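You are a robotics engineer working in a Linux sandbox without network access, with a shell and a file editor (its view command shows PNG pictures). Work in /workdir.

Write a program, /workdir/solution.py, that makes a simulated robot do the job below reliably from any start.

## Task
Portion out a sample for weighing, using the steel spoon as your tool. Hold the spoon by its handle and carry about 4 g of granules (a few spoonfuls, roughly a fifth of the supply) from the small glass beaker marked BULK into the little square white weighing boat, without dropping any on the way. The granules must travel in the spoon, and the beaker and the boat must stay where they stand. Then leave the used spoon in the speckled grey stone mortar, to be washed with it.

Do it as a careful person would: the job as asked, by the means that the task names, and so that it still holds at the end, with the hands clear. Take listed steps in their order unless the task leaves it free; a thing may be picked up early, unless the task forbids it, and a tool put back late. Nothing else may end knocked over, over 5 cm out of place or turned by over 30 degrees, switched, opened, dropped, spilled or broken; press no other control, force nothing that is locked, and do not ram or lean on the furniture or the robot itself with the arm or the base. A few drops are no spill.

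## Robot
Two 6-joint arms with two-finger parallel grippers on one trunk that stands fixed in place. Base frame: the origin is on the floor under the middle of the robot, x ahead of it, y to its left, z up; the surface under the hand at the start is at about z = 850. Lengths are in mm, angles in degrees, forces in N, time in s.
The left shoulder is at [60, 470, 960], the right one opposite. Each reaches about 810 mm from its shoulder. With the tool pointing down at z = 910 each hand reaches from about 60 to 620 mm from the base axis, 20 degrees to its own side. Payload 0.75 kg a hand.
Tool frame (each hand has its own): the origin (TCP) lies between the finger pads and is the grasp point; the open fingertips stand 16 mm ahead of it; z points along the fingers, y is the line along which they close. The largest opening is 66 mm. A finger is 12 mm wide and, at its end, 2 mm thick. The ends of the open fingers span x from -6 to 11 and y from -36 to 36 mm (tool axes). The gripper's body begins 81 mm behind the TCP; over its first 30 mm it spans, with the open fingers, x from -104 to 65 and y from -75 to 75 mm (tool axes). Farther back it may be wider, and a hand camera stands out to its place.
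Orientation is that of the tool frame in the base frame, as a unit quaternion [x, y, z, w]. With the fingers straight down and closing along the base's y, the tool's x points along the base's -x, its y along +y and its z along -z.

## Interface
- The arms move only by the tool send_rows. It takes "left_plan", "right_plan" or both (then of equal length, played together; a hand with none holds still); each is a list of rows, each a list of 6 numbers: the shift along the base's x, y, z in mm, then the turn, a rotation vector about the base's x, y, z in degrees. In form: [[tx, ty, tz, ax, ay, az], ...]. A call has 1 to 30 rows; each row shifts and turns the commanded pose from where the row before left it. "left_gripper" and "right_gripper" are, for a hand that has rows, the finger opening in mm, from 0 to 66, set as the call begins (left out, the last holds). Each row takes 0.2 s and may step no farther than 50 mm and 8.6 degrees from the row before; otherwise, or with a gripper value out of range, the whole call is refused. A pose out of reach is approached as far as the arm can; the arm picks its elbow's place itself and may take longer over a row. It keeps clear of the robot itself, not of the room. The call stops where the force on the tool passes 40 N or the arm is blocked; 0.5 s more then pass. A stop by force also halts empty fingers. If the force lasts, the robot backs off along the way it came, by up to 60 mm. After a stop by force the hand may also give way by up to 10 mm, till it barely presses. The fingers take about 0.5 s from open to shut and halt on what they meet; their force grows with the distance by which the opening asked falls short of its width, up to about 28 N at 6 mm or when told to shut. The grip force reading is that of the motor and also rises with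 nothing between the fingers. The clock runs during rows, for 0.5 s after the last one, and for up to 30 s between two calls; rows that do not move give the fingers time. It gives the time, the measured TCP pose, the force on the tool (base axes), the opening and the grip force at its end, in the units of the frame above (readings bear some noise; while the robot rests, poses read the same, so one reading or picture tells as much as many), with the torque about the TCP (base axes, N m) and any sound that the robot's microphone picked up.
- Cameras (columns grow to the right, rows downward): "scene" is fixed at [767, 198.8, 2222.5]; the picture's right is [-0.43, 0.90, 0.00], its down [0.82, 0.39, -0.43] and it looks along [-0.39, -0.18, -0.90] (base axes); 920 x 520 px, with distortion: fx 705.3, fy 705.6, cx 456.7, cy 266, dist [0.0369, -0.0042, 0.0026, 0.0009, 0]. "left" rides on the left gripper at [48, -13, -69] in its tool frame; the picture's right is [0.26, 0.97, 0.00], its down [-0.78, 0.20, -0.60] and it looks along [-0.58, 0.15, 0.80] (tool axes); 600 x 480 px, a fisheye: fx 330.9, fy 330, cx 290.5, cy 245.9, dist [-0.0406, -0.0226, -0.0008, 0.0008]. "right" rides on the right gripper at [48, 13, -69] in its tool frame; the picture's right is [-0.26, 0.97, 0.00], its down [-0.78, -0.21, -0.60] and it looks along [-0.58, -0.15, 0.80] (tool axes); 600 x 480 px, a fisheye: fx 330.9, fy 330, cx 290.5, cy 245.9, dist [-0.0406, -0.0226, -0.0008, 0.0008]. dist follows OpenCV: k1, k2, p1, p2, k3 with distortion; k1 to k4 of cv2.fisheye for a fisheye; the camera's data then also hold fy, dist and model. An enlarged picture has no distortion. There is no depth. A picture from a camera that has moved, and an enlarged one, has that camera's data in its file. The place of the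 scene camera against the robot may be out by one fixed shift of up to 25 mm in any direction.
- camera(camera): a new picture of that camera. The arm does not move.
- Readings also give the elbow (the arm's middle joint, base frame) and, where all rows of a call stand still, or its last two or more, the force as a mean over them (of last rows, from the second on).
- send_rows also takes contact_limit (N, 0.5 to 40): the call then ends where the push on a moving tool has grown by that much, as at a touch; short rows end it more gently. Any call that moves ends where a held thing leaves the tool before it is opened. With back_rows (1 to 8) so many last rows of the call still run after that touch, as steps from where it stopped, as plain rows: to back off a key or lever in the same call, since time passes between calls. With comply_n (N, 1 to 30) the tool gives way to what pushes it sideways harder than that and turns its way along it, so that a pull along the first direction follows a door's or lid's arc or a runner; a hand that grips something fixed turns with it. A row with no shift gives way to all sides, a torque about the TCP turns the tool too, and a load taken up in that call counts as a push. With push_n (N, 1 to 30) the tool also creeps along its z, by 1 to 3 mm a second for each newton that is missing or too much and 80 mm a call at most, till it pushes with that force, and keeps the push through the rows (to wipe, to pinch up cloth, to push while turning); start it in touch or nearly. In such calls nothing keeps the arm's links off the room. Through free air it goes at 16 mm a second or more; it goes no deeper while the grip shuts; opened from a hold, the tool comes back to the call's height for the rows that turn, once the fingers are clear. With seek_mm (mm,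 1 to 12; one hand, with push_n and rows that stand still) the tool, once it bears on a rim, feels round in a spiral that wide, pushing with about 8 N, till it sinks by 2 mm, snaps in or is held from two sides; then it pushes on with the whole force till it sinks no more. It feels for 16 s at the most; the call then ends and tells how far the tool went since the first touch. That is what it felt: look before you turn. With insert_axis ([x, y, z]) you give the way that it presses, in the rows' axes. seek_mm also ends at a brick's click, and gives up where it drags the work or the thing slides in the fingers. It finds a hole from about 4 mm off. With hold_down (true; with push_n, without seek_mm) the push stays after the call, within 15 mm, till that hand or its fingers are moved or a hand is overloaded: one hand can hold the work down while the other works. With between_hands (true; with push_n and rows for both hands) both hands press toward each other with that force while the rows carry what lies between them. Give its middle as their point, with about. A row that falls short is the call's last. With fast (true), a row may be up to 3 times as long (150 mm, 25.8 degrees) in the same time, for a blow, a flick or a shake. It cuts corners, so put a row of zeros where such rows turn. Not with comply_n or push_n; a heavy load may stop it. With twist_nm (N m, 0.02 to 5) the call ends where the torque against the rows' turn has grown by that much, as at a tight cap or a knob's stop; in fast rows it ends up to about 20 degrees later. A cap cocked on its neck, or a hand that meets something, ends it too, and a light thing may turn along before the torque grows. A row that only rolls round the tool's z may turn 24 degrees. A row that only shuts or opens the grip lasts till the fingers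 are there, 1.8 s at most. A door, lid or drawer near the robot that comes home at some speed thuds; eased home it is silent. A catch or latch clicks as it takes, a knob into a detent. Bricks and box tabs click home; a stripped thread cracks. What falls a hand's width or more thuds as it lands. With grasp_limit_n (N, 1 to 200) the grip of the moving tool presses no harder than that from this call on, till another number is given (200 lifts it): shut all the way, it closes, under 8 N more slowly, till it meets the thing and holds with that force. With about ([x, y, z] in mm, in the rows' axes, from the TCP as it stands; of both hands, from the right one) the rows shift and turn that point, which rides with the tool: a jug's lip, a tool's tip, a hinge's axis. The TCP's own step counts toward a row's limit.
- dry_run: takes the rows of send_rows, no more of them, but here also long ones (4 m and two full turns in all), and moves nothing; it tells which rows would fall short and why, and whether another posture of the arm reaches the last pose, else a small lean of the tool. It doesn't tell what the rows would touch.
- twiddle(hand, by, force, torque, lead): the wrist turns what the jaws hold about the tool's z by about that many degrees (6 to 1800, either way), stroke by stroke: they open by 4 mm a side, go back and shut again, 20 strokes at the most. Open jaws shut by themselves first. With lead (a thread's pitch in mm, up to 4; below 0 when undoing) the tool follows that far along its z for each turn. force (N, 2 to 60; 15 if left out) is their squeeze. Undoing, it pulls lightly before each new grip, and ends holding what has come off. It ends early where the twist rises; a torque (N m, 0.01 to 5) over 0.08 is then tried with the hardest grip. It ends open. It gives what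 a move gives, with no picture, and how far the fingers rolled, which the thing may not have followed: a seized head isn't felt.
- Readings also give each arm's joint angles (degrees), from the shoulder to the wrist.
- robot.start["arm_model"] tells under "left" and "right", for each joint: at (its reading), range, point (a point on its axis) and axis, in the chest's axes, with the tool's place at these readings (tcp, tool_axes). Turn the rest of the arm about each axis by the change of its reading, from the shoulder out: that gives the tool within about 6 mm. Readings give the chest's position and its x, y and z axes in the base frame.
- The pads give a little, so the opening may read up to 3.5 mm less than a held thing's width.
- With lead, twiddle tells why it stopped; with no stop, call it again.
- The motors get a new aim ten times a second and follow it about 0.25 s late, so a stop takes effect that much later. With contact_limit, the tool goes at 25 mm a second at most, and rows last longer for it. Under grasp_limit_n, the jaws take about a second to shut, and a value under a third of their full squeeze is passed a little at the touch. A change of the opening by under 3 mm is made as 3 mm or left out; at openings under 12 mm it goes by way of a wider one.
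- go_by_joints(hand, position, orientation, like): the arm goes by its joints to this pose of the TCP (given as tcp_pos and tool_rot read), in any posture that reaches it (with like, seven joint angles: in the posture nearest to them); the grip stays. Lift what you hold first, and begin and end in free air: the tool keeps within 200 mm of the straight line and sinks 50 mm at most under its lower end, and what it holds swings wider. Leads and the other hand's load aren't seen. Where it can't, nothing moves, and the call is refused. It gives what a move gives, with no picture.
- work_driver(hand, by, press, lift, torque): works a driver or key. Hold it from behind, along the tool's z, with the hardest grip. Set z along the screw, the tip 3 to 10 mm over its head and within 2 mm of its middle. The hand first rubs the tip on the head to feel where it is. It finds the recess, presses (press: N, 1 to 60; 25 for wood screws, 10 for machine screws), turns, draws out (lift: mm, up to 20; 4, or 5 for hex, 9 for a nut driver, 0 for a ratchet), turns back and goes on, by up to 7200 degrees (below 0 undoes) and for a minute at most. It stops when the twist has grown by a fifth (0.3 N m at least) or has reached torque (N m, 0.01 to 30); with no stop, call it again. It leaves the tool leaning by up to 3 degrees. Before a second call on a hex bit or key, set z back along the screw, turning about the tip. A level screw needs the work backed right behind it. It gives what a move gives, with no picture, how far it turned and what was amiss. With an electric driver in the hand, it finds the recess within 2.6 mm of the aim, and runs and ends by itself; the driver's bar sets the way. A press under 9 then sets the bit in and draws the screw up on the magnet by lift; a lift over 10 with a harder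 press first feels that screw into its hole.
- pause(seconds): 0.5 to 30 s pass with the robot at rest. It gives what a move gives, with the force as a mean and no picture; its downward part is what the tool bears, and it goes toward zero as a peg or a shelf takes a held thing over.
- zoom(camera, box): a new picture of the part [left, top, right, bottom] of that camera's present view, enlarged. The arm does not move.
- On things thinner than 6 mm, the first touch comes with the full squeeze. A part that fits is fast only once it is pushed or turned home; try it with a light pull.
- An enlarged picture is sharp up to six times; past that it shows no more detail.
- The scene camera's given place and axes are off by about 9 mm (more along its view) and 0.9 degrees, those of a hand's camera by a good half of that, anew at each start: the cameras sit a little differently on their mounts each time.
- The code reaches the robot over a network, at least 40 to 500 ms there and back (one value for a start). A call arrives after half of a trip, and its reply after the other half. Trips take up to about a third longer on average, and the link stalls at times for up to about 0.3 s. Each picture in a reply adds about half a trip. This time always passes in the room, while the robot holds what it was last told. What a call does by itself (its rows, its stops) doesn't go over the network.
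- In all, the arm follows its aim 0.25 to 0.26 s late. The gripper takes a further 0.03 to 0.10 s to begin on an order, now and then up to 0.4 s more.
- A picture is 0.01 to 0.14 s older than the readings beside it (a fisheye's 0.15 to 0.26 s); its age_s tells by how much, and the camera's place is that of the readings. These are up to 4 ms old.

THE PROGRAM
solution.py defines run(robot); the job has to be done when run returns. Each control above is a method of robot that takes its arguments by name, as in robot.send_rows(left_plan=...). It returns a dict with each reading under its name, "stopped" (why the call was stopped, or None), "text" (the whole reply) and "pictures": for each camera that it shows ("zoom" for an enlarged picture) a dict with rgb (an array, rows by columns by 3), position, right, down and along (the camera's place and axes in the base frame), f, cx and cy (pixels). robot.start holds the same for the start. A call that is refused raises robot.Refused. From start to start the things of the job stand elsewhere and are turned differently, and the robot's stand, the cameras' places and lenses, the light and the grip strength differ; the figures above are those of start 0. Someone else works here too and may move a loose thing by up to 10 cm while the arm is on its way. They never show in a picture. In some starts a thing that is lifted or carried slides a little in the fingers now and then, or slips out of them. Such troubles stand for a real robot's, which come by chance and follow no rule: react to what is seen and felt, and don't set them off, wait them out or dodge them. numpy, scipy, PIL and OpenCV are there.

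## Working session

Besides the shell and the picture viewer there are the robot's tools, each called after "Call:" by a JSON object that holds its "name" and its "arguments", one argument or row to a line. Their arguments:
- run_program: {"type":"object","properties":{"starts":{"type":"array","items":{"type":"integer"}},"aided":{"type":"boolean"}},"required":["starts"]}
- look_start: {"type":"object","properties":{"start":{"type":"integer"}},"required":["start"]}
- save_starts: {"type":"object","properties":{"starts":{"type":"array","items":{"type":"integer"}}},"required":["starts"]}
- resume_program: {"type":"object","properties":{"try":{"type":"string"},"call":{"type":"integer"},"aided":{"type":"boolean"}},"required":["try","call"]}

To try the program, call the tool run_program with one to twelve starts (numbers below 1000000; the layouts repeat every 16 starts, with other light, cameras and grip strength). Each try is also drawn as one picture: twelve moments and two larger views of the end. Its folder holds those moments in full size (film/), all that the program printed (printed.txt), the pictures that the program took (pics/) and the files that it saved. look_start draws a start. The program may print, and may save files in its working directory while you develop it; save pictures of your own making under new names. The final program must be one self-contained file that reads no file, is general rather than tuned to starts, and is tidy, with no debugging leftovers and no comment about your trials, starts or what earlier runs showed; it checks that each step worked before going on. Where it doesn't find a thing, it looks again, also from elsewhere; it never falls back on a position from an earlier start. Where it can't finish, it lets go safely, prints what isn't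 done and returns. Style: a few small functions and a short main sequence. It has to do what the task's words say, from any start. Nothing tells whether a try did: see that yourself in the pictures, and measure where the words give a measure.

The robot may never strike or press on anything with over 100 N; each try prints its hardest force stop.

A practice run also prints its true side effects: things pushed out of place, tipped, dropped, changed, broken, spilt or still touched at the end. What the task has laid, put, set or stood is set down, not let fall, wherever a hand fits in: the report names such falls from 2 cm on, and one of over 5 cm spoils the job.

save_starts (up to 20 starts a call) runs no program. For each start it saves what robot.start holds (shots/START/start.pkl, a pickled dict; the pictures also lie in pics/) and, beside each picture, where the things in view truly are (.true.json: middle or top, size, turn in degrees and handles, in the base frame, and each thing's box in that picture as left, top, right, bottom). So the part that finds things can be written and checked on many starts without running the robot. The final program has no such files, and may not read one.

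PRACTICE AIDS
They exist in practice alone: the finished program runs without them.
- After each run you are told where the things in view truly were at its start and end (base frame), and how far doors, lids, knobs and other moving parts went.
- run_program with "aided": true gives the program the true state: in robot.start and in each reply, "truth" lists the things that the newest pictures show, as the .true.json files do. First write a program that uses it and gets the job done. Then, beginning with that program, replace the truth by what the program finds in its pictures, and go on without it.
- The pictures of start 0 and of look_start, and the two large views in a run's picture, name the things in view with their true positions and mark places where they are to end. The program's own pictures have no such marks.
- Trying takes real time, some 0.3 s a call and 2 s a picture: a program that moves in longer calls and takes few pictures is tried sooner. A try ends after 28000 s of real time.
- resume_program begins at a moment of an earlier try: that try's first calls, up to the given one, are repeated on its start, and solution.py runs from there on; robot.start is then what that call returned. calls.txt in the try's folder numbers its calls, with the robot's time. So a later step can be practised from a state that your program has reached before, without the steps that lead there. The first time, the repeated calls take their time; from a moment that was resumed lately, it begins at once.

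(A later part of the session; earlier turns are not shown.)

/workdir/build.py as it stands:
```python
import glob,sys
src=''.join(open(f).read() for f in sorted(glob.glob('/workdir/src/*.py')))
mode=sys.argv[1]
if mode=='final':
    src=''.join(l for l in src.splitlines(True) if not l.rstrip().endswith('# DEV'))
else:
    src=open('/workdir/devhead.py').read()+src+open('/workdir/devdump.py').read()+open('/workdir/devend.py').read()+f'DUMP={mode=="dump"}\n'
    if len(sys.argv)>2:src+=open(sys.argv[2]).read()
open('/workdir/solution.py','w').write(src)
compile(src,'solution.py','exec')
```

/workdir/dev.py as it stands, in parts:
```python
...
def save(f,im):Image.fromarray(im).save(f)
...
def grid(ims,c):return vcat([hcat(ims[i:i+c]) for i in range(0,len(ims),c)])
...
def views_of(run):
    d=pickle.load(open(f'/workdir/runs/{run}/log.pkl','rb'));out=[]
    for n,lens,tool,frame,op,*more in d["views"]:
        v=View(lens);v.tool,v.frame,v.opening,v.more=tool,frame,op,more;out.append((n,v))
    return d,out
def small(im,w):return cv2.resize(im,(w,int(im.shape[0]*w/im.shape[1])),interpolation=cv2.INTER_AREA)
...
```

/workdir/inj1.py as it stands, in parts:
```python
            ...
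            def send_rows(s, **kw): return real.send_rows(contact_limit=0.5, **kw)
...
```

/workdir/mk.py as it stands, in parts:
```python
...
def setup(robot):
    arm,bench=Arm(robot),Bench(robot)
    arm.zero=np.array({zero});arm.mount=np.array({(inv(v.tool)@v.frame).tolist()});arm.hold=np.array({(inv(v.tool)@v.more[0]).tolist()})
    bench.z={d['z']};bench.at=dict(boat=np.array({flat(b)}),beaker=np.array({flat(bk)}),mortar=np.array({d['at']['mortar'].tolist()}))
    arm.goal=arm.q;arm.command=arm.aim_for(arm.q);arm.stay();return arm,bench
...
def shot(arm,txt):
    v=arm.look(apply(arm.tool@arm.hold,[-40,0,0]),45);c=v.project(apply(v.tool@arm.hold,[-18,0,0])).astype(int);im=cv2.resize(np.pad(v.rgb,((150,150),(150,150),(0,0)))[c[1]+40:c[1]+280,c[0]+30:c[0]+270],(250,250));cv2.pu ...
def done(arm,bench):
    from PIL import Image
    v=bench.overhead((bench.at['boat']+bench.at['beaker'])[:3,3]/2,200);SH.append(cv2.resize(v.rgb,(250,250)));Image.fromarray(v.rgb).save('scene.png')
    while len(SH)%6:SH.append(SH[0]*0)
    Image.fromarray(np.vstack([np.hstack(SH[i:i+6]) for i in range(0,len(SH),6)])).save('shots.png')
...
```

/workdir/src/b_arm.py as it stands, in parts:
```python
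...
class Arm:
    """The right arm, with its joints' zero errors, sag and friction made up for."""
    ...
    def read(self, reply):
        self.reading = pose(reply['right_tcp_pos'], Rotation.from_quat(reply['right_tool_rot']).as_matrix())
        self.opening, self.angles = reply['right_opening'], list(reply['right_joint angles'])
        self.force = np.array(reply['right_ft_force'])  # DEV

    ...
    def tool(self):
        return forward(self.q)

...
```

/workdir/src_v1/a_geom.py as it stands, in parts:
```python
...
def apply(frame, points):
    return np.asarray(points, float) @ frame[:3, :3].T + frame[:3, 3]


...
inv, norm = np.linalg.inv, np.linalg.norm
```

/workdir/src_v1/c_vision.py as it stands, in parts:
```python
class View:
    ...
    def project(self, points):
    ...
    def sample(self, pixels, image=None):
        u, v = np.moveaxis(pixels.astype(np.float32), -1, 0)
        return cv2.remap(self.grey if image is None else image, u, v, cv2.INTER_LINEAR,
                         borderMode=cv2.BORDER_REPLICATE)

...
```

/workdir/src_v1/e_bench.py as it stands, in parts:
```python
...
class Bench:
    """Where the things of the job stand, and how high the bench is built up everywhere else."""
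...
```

View /workdir/v/a.png

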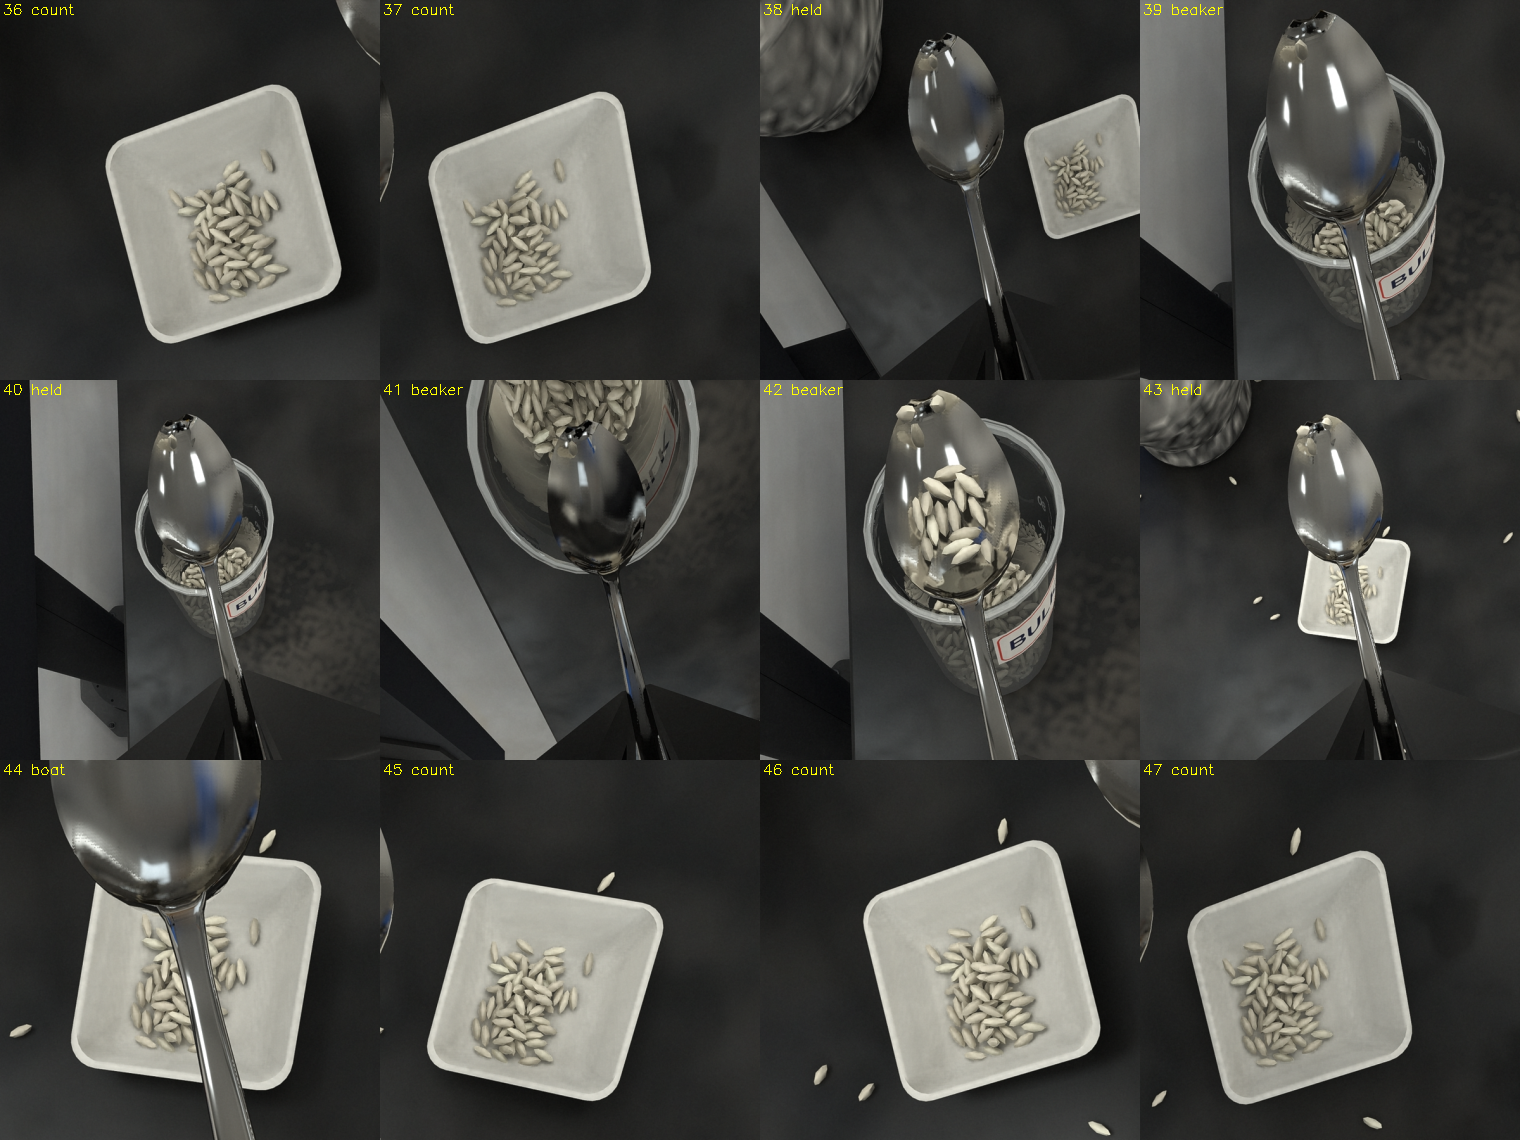

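```bash
cd /workdir && sed -n 196,208p runs/059_start143/calls.txt; cat mk.py b2.py devhead.py; ls runs | tail -30
```

```text
196 394.6 s send_rows
197 398.2 s send_rows
198 401.4 s send_rows
199 408.0 s send_rows
200 409.0 s send_rows
201 412.6 s send_rows
202 412.7 s zoom
203 419.4 s send_rows
204 421.2 s send_rows
205 421.3 s zoom
206 421.8 s zoom
207 424.8 s send_rows
208 426.4 s send_rows
# mk.py RUN HELD_INDEX body.py : experiment from a resumed moment
exec(open('dev.py').read())
r,k,body=sys.argv[1],int(sys.argv[2]),sys.argv[3]
d,V=views_of(r)
loads=[i for i,(n,v) in enumerate(V) if n=='held' and i+1<len(V) and V[i+1][0]=='boat']
i=loads[k];v=V[i][1];b=V[i+1][1].more[0];bk=[w for n,w in V[:i] if n=='beaker'][-1].more[0]
L=[l for l in open(f'runs/{r}/say.txt') if 'calibration' in l][-1];import re
zero=[float(x) for x in re.findall(r'\[(.*?)\]',L)[0].split()]
flat=lambda F:pose(F[:3,3],rz(azimuth(F[:3,0]))).tolist()
open('x.py','w').write(f'''
def setup(robot):
    arm,bench=Arm(robot),Bench(robot)
    arm.zero=np.array({zero});arm.mount=np.array({(inv(v.tool)@v.frame).tolist()});arm.hold=np.array({(inv(v.tool)@v.more[0]).tolist()})
    bench.z={d['z']};bench.at=dict(boat=np.array({flat(b)}),beaker=np.array({flat(bk)}),mortar=np.array({d['at']['mortar'].tolist()}))
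    arm.goal=arm.q;arm.command=arm.aim_for(arm.q);arm.stay();return arm,bench
SH=[]
def shot(arm,txt):
    v=arm.look(apply(arm.tool@arm.hold,[-40,0,0]),45);c=v.project(apply(v.tool@arm.hold,[-18,0,0])).astype(int);im=cv2.resize(np.pad(v.rgb,((150,150),(150,150),(0,0)))[c[1]+40:c[1]+280,c[0]+30:c[0]+270],(250,250));cv2.putText(im,txt,(1,245),0,.5,(255,255,0));SH.append(im)
def done(arm,bench):
    from PIL import Image
    v=bench.overhead((bench.at['boat']+bench.at['beaker'])[:3,3]/2,200);SH.append(cv2.resize(v.rgb,(250,250)));Image.fromarray(v.rgb).save('scene.png')
    while len(SH)%6:SH.append(SH[0]*0)
    Image.fromarray(np.vstack([np.hstack(SH[i:i+6]) for i in range(0,len(SH),6)])).save('shots.png')
'''+open(body).read())
os.system('python build.py dev x.py')
def begin(robot):
    if 'right' not in robot.start['pictures']:robot.start['pictures']={**robot.camera(camera='right')['pictures'],**robot.camera(camera='scene')['pictures']}
    if 'scene' not in robot.start['pictures']:robot.start['pictures'].update(robot.camera(camera='scene')['pictures'])
    return setup(robot)
def run(robot):
    arm,bench=begin(robot)
    shot(arm,'start')
    S=arm.tool@arm.hold;W=carry_way(S,pour_way(bench,110,0,80,-90)[0]);d=(W[-1]-S)[:3,3];d/=norm(d);p0=arm.reading[:3,3]
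    for i,mm in enumerate((3,3,3,3,4,4,5,5,6,6,7,7,8,8,10,10)):
        arm.line(tools_for(arm,[W[3] if i%2==0 else S]),mm=mm,degrees=3);shot(arm,f'line {mm}')
    done(arm,bench)
import pickle as _pk, numpy as _np, time as _time
_np.set_printoptions(precision=1, suppress=True, linewidth=200)
LOG = []; KEEP = []; LAST = {}
def say(*a):
    with open('say.txt','a') as f: print(LAST.get('n',0), *a, file=f)
def thing(name):
    return LAST.get(name)
def true_spoon():
    t = thing('spoon')
    return '' if t is None else f"| true {[int(c) for c in t['centre']]} {t['yaw']} {t['tilt']}"
def angles(F):
    return Rotation.from_matrix(F[:3, :3]).as_euler('ZYX', degrees=True)
class Spy:
    def __init__(s, r): s._r = r; s.start = r.start; s.Refused = r.Refused; s._note(r.start)
    def _note(s, out):
        for t in out.get('truth', []):
            for k in ('spoon', 'beaker', 'boat', 'mortar'):
                if k in t['name']: LAST[k] = t
        return out
    def __getattr__(s, k):
        def call(**kw):
            LAST['n'] = LAST.get('n', 0) + 1
            return s._note(getattr(s._r, k)(**kw))
        return call
def dump(**kw): _pk.dump(dict(views=KEEP, log=LOG, **kw), open('log.pkl', 'wb'))
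def keep(n, v, *m): KEEP.append((n, v.lens, v.tool, v.frame, getattr(v, 'opening', 0), *m))
049_start130
049_start131
050_start128
050_start130
050_start136
050_start137
051_start1
051_start10
051_start4
051_start7
052_start10
052_start103
052_start130
052_start16
052_start38
052_start7
053_start130
054_start130
055_start130
056_start130
057_start130
058_start130
059_start140
059_start141
059_start142
059_start143
059_start144
059_start145
059_start146
059_start147
```

```bash
cd /workdir && cat > b3.py <<'E'
def begin(robot):
    if 'right' not in robot.start['pictures']:robot.start['pictures']={**robot.camera(camera='right')['pictures'],**robot.camera(camera='scene')['pictures']}
    if 'scene' not in robot.start['pictures']:robot.start['pictures'].update(robot.camera(camera='scene')['pictures'])
    return setup(robot)
def run(robot):
    if 'right' not in robot.start['pictures']:robot.start['pictures']={**robot.camera(camera='right')['pictures'],**robot.camera(camera='scene')['pictures']}
    from PIL import Image
    Image.fromarray(robot.start['pictures']['right']['rgb']).save('first.png')
    arm,bench=begin(robot)
    for i in range(4):
        shot(arm,f'{i}');robot.pause(seconds=1)
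    done(arm,bench)
E
python mk.py 059_start143 3 b3.py
```

```text
(no output)
```

Call:
{"name": "resume_program", "arguments": {
  "try": "059_start143",
  "call": 203
}}

```text
start 143: the program ran to its end; ended at 428 s after 12 calls; force stops 0; side effects: scoop is still touched; picture: runs/060_start143/film.png
truly, at the start (base frame, mm): sampling spoon middle [351.0, -250.0, 857.0], turned -100.0 degrees; beaker middle [365.0, -127.0, 886.0], turned 75.0 degrees; weighing boat middle [481.0, 36.0, 858.0], turned 80.0 degrees; mortar middle [374.0, 175.0, 895.0], turned 99.0 degrees; granulate jar cap middle [598.0, -450.0, 927.0], turned -96.0 degrees
truly, at the end (base frame, mm): sampling spoon middle [483.0, -43.0, 951.0], turned 101.0 degrees; beaker middle [365.0, -127.0, 886.0], turned 75.0 degrees; weighing boat middle [481.0, 35.0, 858.0], turned 79.0 degrees; mortar middle [374.0, 175.0, 895.0], turned 99.0 degrees; prep bench fourth drawer middle [494.0, -210.0, 692.0], slid to 0.0 (shut 0.0, open 380.0); test sieve middle [778.0, -20.0, 867.0], turned -90.0 degrees; test sieve middle [778.0, -150.0, 867.0], turned -90.0 degrees; bench towel middle [421.0, 748.0, 851.0], its own corners [[300.0, 899.0, 852.0], [308.0, 601.0, 852.0], [532.0, 602.0, 851.0], [523.0, 899.0, 851.0]], 100% lying open; test sieve middle [778.0, -280.0, 867.0], turned -90.0 degrees; funnel middle [778.0, 150.0, 912.0], turned -90.0 degrees; prep bench third top drawer middle [494.0, 230.0, 691.0], slid to 0.0 (shut 0.0, open 380.0); blister pouch middle [628.0, 570.0, 854.0], turned -96.0 degrees; blister pouch middle [628.0, 680.0, 854.0], turned -91.0 degrees
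truly, parts that move: prep bench fourth drawer slides from 0 (shut) to 380 (open) mm: 0 at the start, 0 to 0 on the way, 0 at the end; prep bench third top drawer slides from 0 (shut) to 380 (open) mm: 0 at the start, 0 to 0 on the way, 0 at the end; prep bench fifth drawer slides from 0 (shut) to 380 (open) mm: 0 at the start, 0 to 0 on the way, 0 at the end
```

View /workdir/runs/060_start143/shots.png

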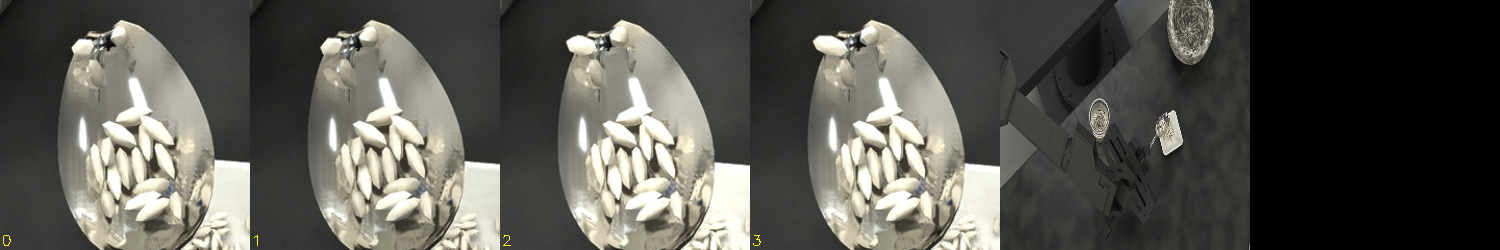

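```bash
cd /workdir && ls runs/060_start143 runs/060_start143/pics; tail -14 runs/060_start143/calls.txt
```

```text
runs/060_start143:
calls.txt
film
film.png
first.png
pics
printed.txt
scene.png
shots.png
solution.py

runs/060_start143/pics:
242_right.json
242_right.png
243_scene.json
243_scene.png
245_zoom.json
245_zoom.png
247_zoom.json
247_zoom.png
249_zoom.json
249_zoom.png
251_zoom.json
251_zoom.png
253_zoom.json
253_zoom.png
202 412.7 s zoom
203 419.4 s send_rows
204 419.5 s camera
205 419.6 s camera
206 420.7 s go_by_joints
207 420.8 s zoom
208 422.5 s pause
209 422.6 s zoom
210 424.2 s pause
211 424.3 s zoom
212 426.0 s pause
213 426.1 s zoom
214 427.7 s pause
215 427.8 s zoom
```

```bash
cd /workdir && cat > t15.py <<'E'
exec(open('dev.py').read())
ims=[]
for f in sorted(glob.glob('runs/060_start143/pics/*zoom.png'))[:4]:
    im=np.array(Image.open(f).convert('RGB'));print(im.shape);ims.append(im)
d,V=views_of('059_start143')
out=[]
for im in ims:
    out.append(im)
out+= [V[i][1].rgb for i in (42,43)]
save('v/a.png',grid([small(o,500) for o in out],3))
E
python t15.py; cat tips.py
```

```text
(600, 600, 3)
(600, 600, 3)
(600, 600, 3)
(600, 600, 3)
exec(open('dev.py').read())
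def tips(runs,loaded,w=96):
    ims=[]
    for r in runs:
        d,V=views_of(r[5:]);poured=False
        for i,(n,v) in enumerate(V):
            if n=='boat':poured=True
            if n!='held':continue
            isload=i+1<len(V) and V[i+1][0]=='boat'
            isafter=poured and V[i-1][0]=='count'
            if (isload if loaded else isafter):
                S=v.more[0];c=v.project(apply(S,[-12,0,0])).astype(int)
                im=cv2.resize(np.pad(v.rgb,((120,120),(120,120),(0,0)))[c[1]+120-90:c[1]+120+110,c[0]+120-100:c[0]+120+100],(w,w),interpolation=cv2.INTER_AREA)
                cv2.putText(im,r.split('start')[1],(1,w-3),0,.35,(255,255,0));ims.append(im)
    return ims
if __name__=='__main__':
    runs=[r for p in sys.argv[2:] for r in sorted(glob.glob(f'runs/{p}*'))]
    ims=tips(runs,sys.argv[1]=='1',110);print(len(ims));save('v/a.png',grid(ims,16))
```

View /workdir/v/a.png

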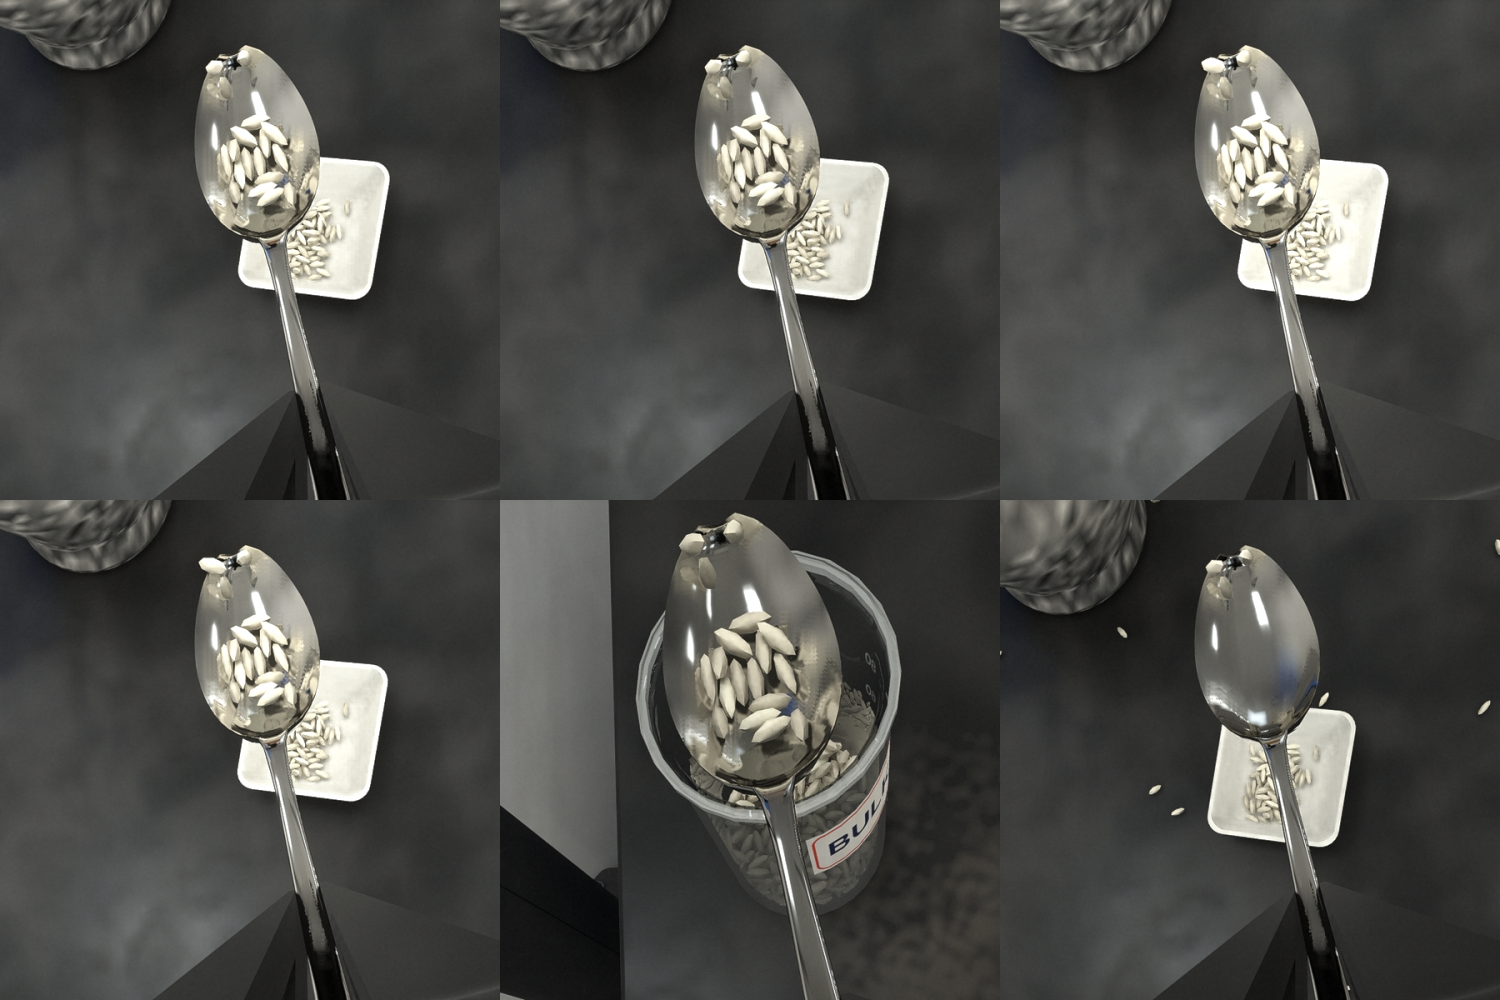

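```bash
cd /workdir && cat > t16.py <<'E'
exec(open('dev.py').read())
ims=[]
runs=[r for p in sys.argv[1:] for r in sorted(glob.glob(f'runs/{p}*')) if os.path.exists(r+'/log.pkl')]
for r in runs:
    d,V=views_of(r[5:])
    for i,(n,v) in enumerate(V):
        if n=='held' and i+1<len(V) and V[i+1][0]=='boat':
            S=v.more[0];c=v.project(apply(S,[-20,0,0])).astype(int);w=120
            im=cv2.resize(np.pad(v.rgb,((150,150),(150,150),(0,0)))[c[1]+150-120:c[1]+150+140,c[0]+150-100:c[0]+150+100],(100,130),interpolation=cv2.INTER_AREA)
            cv2.putText(im,r.split('start')[1],(1,127),0,.35,(255,255,0));ims.append(im)
print(len(ims));save('v/a.png',grid(ims,18))
E
ls runs | awk -F_ '{print $1}' | uniq -c | tail -22 | tr '\n' ' '; python t16.py 049 050 052 059
```

```text
      1 039       1 040       1 041       1 042       1 043       1 044       1 045       8 046       1 047       1 048       3 049       4 050       4 051       6 052       1 053       1 054       1 055       1 056       1 057       1 058       8 059       1 060 107
```

View /workdir/v/a.png

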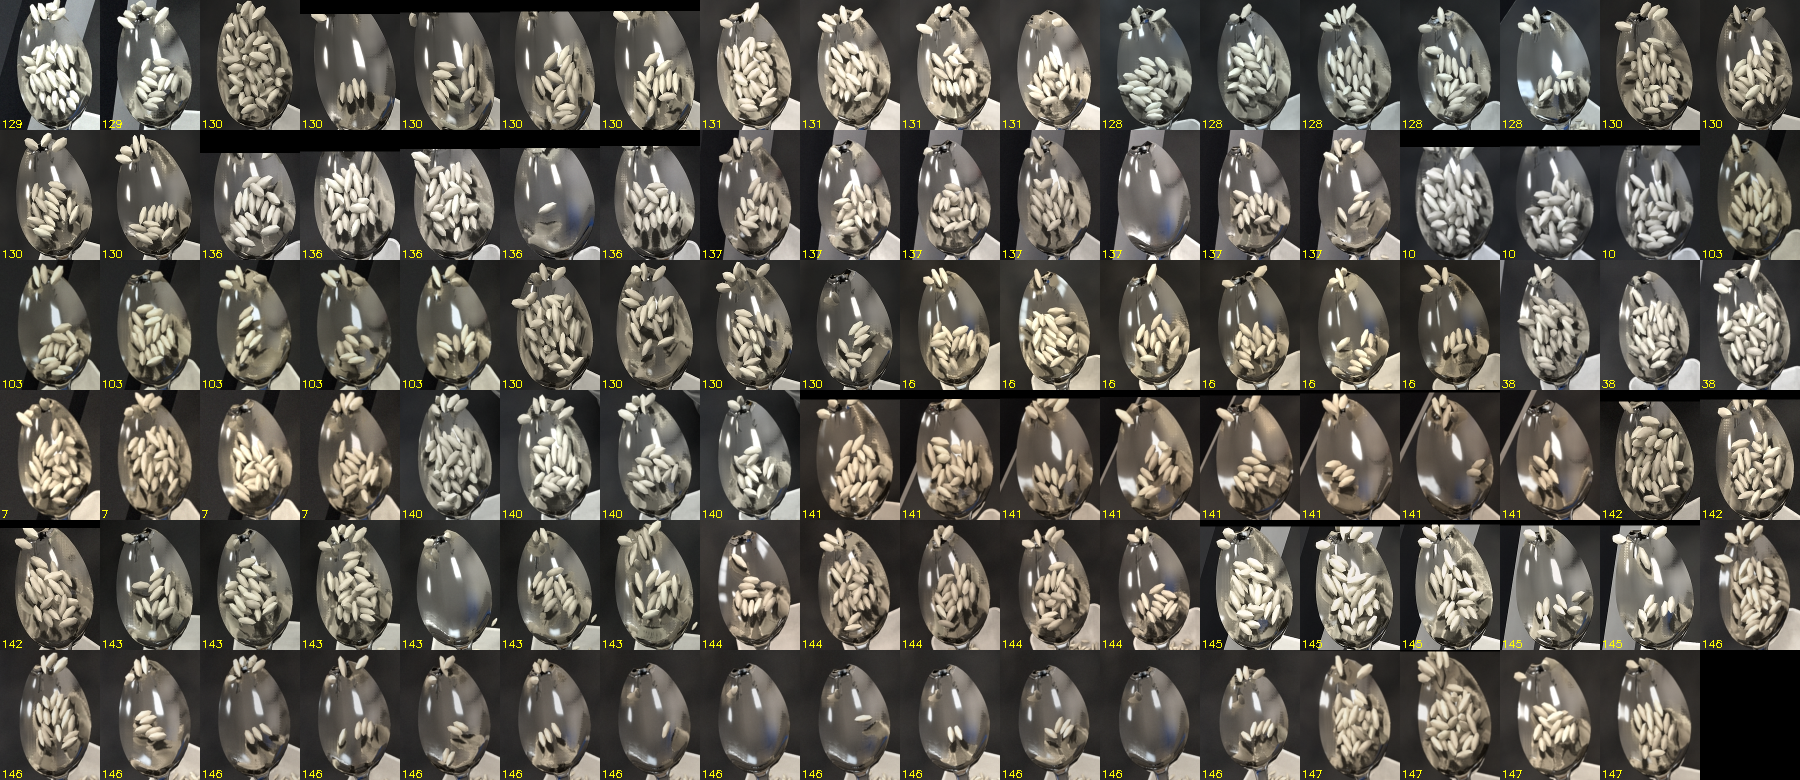

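```bash
cd /workdir && cat > t17.py <<'E'
exec(open('dev.py').read())
ims=[];sc=[]
runs=[r for p in sys.argv[1:] for r in sorted(glob.glob(f'runs/{p}*')) if os.path.exists(r+'/log.pkl')]
x,y=np.meshgrid(np.arange(-17,17,.25),np.arange(5,-48,-.25))
def flat(v,S):
    z=-6*np.sqrt(np.clip(1-((y+22)/22)**2-(x/14.4)**2,0,1))+1
    return v.sample(v.project(apply(S,np.stack([y,-x,z],-1))),v.rgb)
for r in runs:
    d,V=views_of(r[5:]);k=0
    for i,(n,v) in enumerate(V):
        if n=='held' and i+1<len(V) and V[i+1][0]=='boat' and V[i-1][0]=='beaker':
            hold=inv(v.tool)@v.more[0];u=V[i-1][1];k+=1
            a,b=flat(u,u.tool@hold),flat(v,v.more[0])
            def det(im):
                g=np.log(im.mean(2)+10);return (gaussian_filter(g,1.5)-gaussian_filter(g,6))[45:-35,25:-25].astype(np.float32)
            s=cv2.matchTemplate(np.pad(det(a),8),det(b),cv2.TM_CCOEFF_NORMED).max()
            im=np.hstack([a,b]);im=cv2.resize(im,None,fx=.7,fy=.7,interpolation=cv2.INTER_AREA)
            cv2.putText(im,f'{r[5:8]} {r.split("start")[1]} #{k} {s:.2f}',(1,im.shape[0]-3),0,.4,(255,255,0));ims.append(im);sc.append(s)
print(len(ims),np.percentile(sc,[5,25,50,75]));o=np.argsort(sc)[:45];save('v/a.png',grid([ims[i] for i in o],9))
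E
python t17.py 046 047 048 049 050 051 052 059
```

```text
159 [0.66 0.84 0.89 0.93]
```

View /workdir/v/a.png

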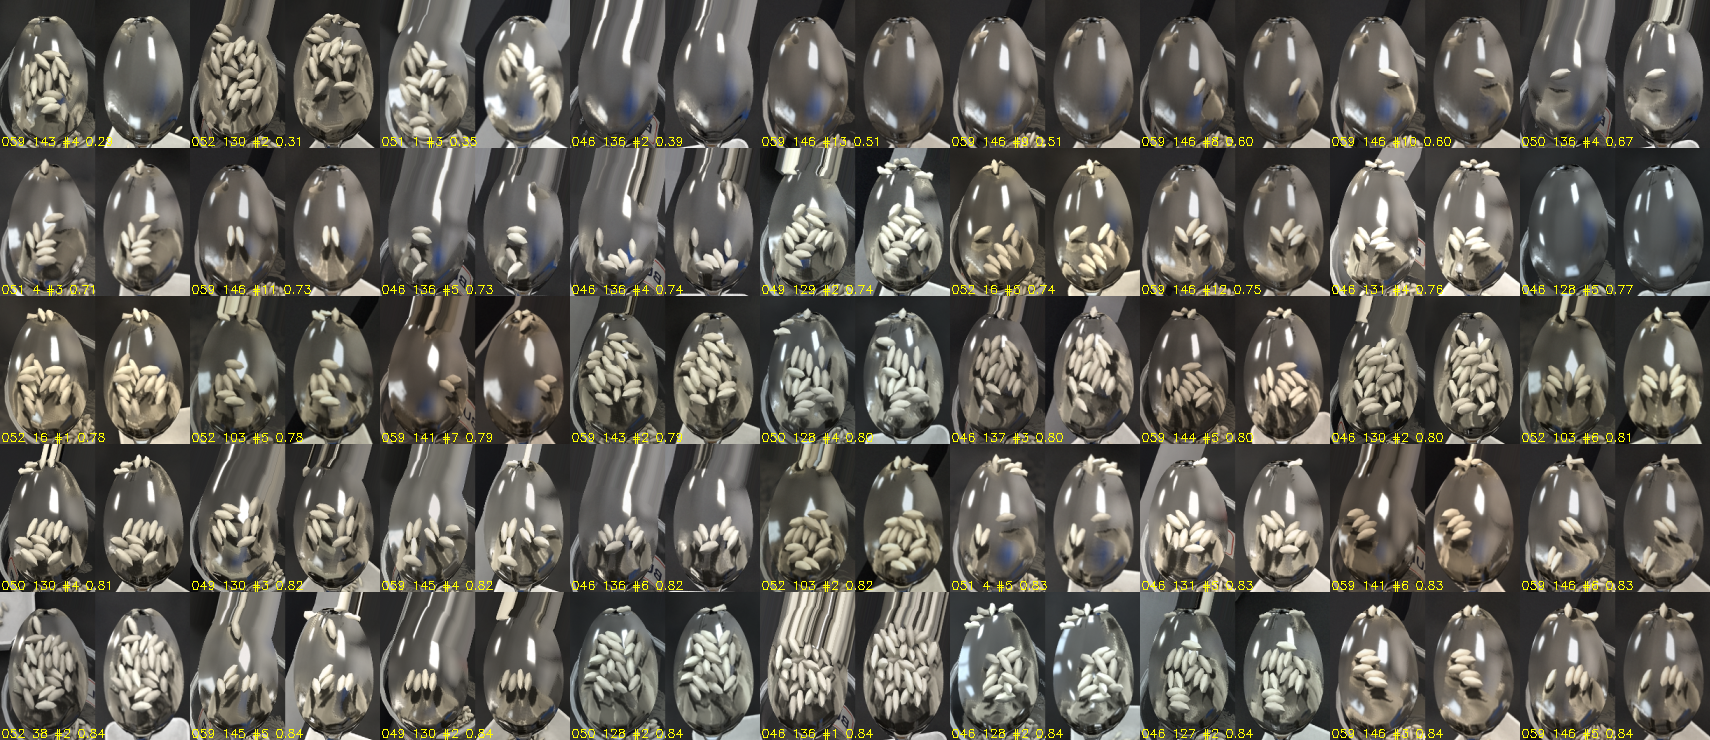

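```bash
cd /workdir && cat > b3.py <<'E'
def begin(robot):
    if 'right' not in robot.start['pictures']:robot.start['pictures']={**robot.camera(camera='right')['pictures'],**robot.camera(camera='scene')['pictures']}
    if 'scene' not in robot.start['pictures']:robot.start['pictures'].update(robot.camera(camera='scene')['pictures'])
    arm,bench=Arm(robot),Bench(robot)
    arm.stay=lambda:None
    return arm,bench
def run(robot):
    if 'right' not in robot.start['pictures']:robot.start['pictures']={**robot.camera(camera='right')['pictures'],**robot.camera(camera='scene')['pictures']}
    Arm.stay=lambda s:None
    arm,bench=setup(robot)
    shot(arm,'0')
    d=np.array([.55,.83,0])
    for i in range(22):
        s=1 if (i//1)%2==0 else -1
        r=robot.send_rows(right_plan=[[*(s*6*d),0,0,0]]*(5 if i<6 else 15)+[[0]*6]*2);arm.read(r)
        shot(arm,f'{i+1}')
    done(arm,bench)
E
python mk.py 059_start143 3 b3.py
```

```text
(no output)
```

Call:
{"name": "resume_program", "arguments": {
  "try": "059_start143",
  "call": 203
}}

```text
start 143: the program ran to its end; ended at 498 s after 48 calls; force stops 0; side effects: scoop is still touched; picture: runs/061_start143/film.png
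truly, at the start (base frame, mm): sampling spoon middle [351.0, -250.0, 857.0], turned -100.0 degrees; beaker middle [365.0, -127.0, 886.0], turned 75.0 degrees; weighing boat middle [481.0, 36.0, 858.0], turned 80.0 degrees; mortar middle [374.0, 175.0, 895.0], turned 99.0 degrees; granulate jar cap middle [598.0, -450.0, 927.0], turned -96.0 degrees
truly, at the end (base frame, mm): sampling spoon middle [469.0, -58.0, 932.0], turned 101.0 degrees; beaker middle [365.0, -127.0, 886.0], turned 75.0 degrees; weighing boat middle [481.0, 35.0, 858.0], turned 79.0 degrees; mortar middle [374.0, 175.0, 895.0], turned 99.0 degrees; test sieve middle [778.0, -20.0, 867.0], turned -90.0 degrees; test sieve middle [778.0, -150.0, 867.0], turned -90.0 degrees; bench towel middle [421.0, 748.0, 851.0], its own corners [[300.0, 899.0, 852.0], [308.0, 601.0, 852.0], [532.0, 602.0, 851.0], [523.0, 899.0, 851.0]], 100% lying open; test sieve middle [778.0, -280.0, 867.0], turned -90.0 degrees; funnel middle [778.0, 150.0, 912.0], turned -90.0 degrees; blister pouch middle [628.0, 570.0, 854.0], turned -96.0 degrees; blister pouch middle [628.0, 680.0, 854.0], turned -91.0 degrees
```

View /workdir/runs/061_start143/shots.png

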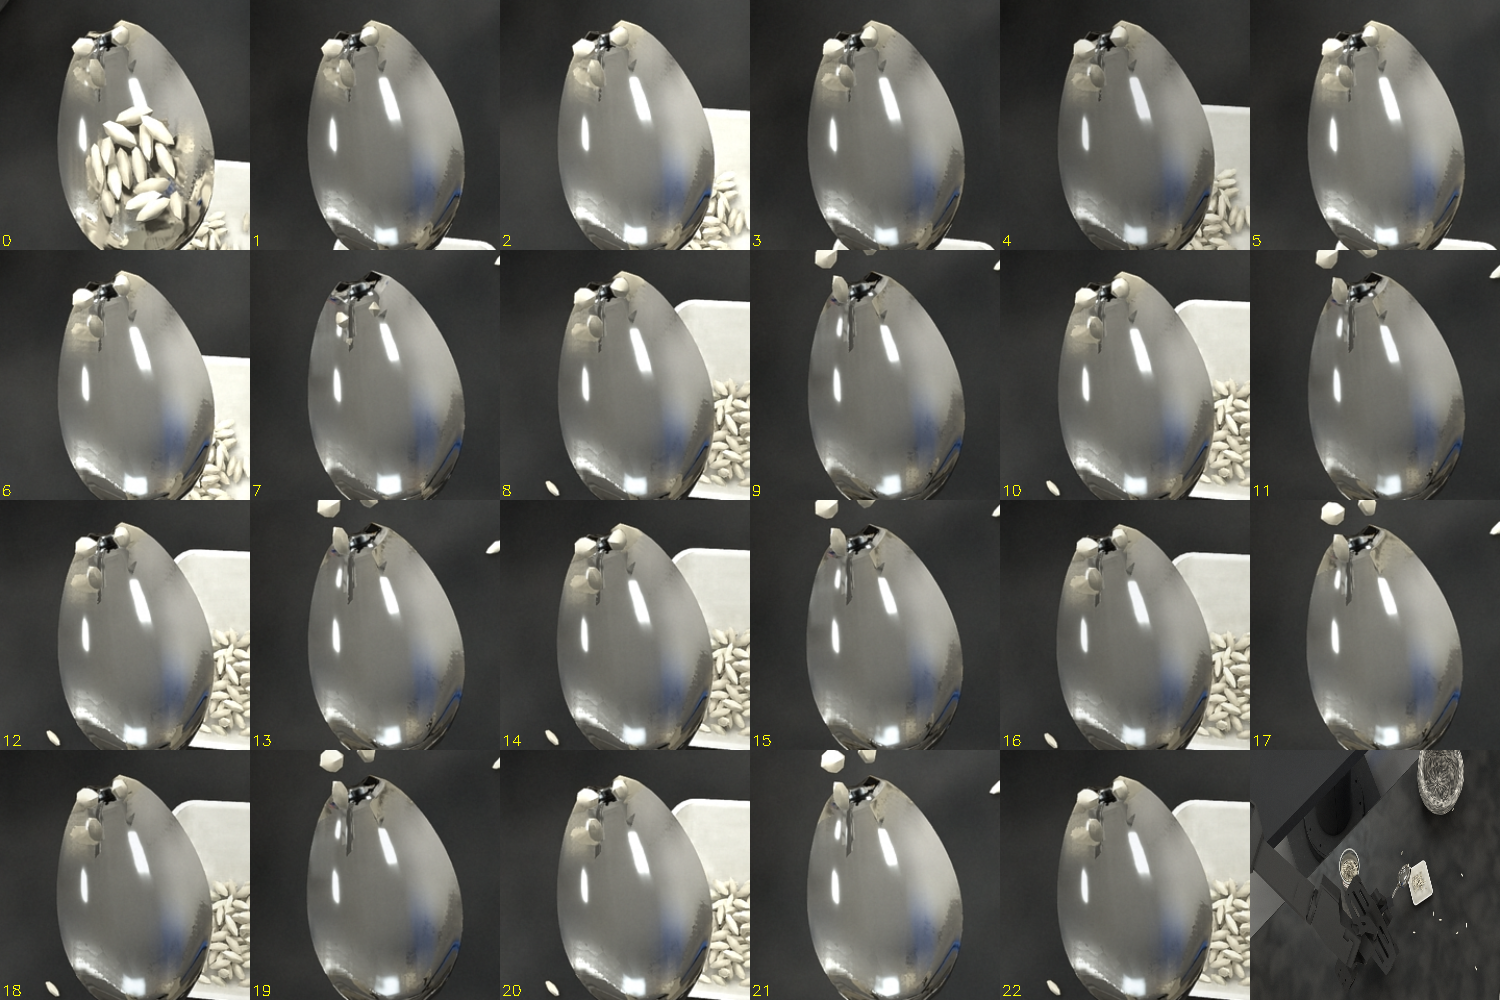

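```bash
cd /workdir && cat > t15.py <<'E'
exec(open('dev.py').read())
fs=sorted(glob.glob(f'runs/{sys.argv[1]}/pics/*zoom.png'));print(len(fs))
ims=[]
for k in map(int,sys.argv[2:]):
    im=np.array(Image.open(fs[k]).convert('RGB'));cv2.putText(im,str(k),(2,14),0,.5,(255,255,0));ims.append(im)
save('v/a.png',grid(ims,3))
E
python t15.py 061_start143 1 7 8 9 10 17
```

```text
24
```

View /workdir/v/a.png

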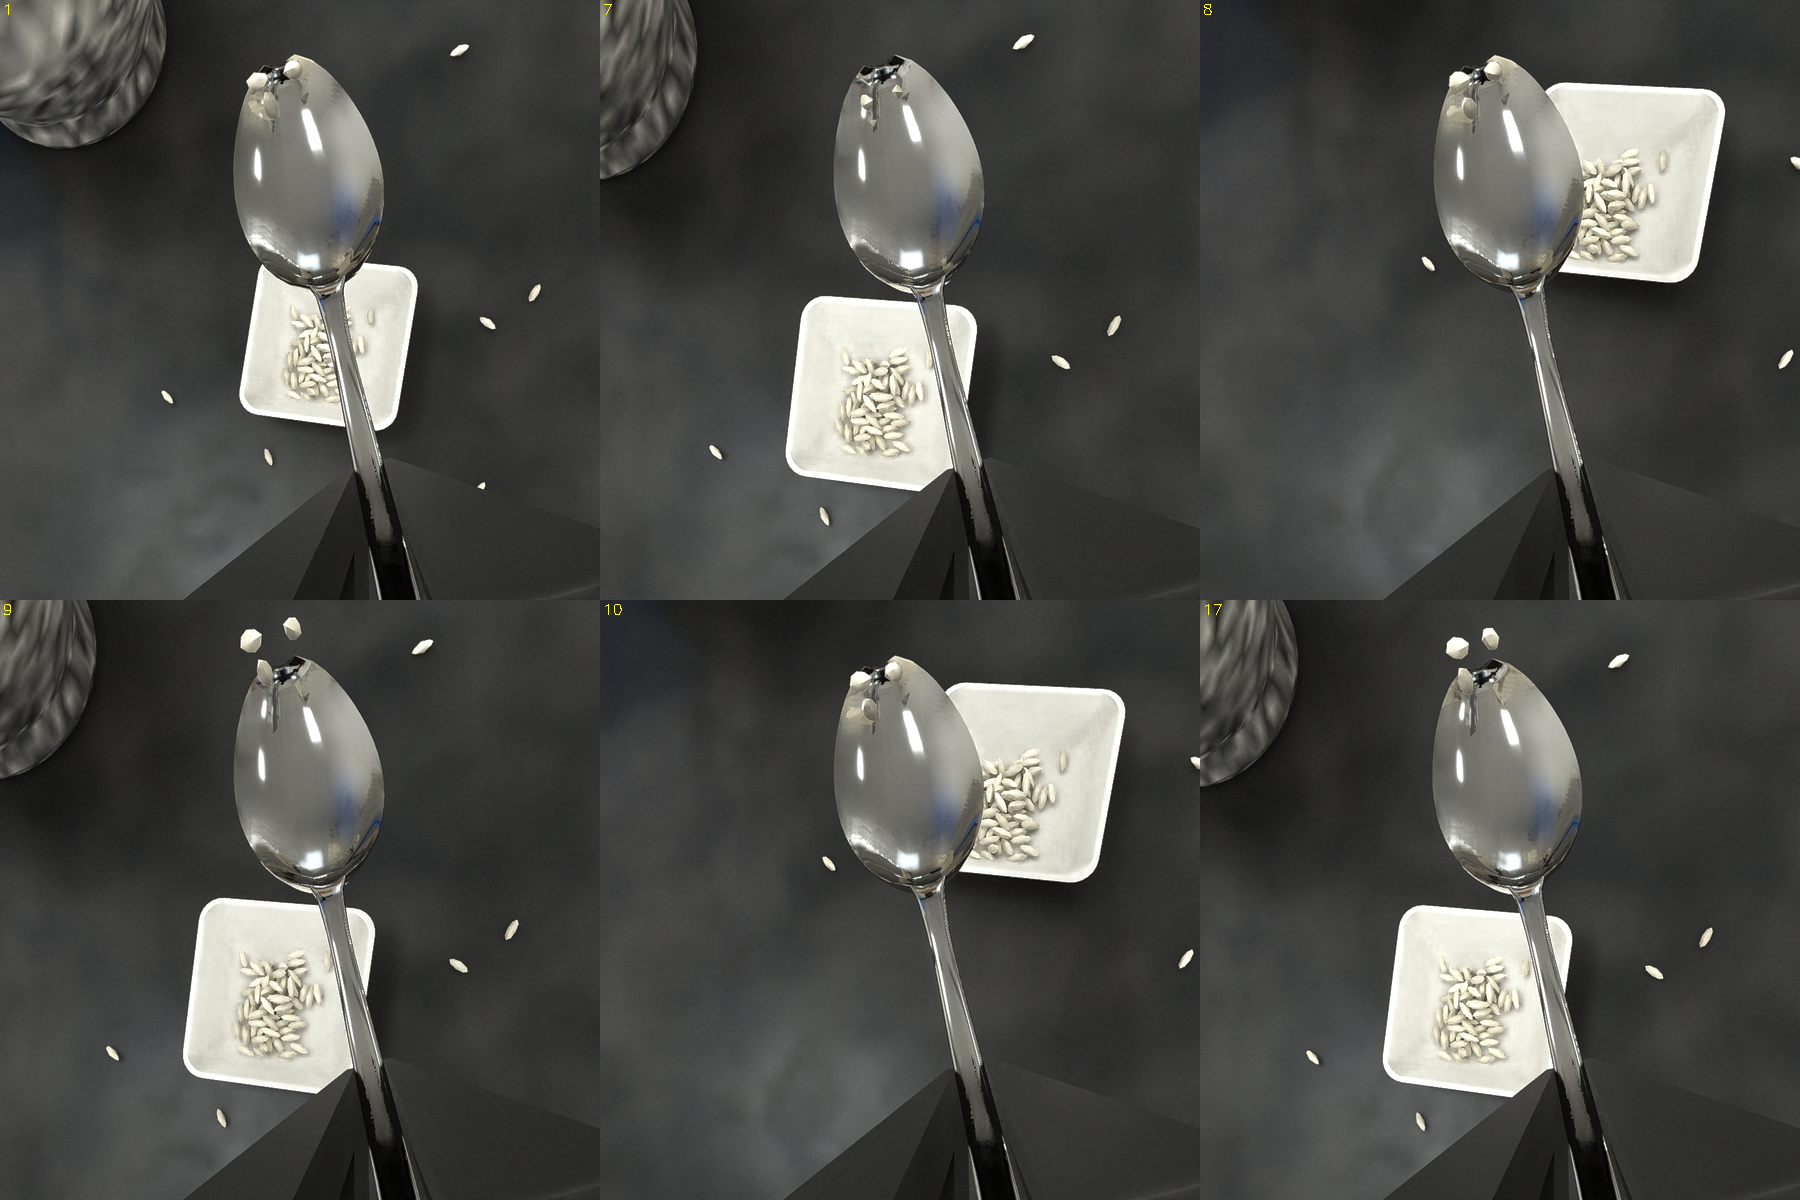

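```bash
cd /workdir && cat > b3.py <<'E'
def run(robot):
    if 'right' not in robot.start['pictures']:robot.start['pictures']={**robot.camera(camera='right')['pictures'],**robot.camera(camera='scene')['pictures']}
    Arm.stay=lambda s:None
    arm,bench=setup(robot)
    shot(arm,'0')
    d=np.array([.55,.83,0])
    for i in range(22):
        r=robot.send_rows(right_plan=[[*(3*d),0,0,0]]);arm.read(r)
        print(i+1,r['t'],r['right_tcp_pos'],r['right_ft_force'],r['right_joint angles'],r['stopped'],r['right_opening'],r['right_gripper_force'])
        shot(arm,f'{i+1}')
    print(r['text'])
    done(arm,bench)
E
python mk.py 059_start143 3 b3.py
```

```text
(no output)
```

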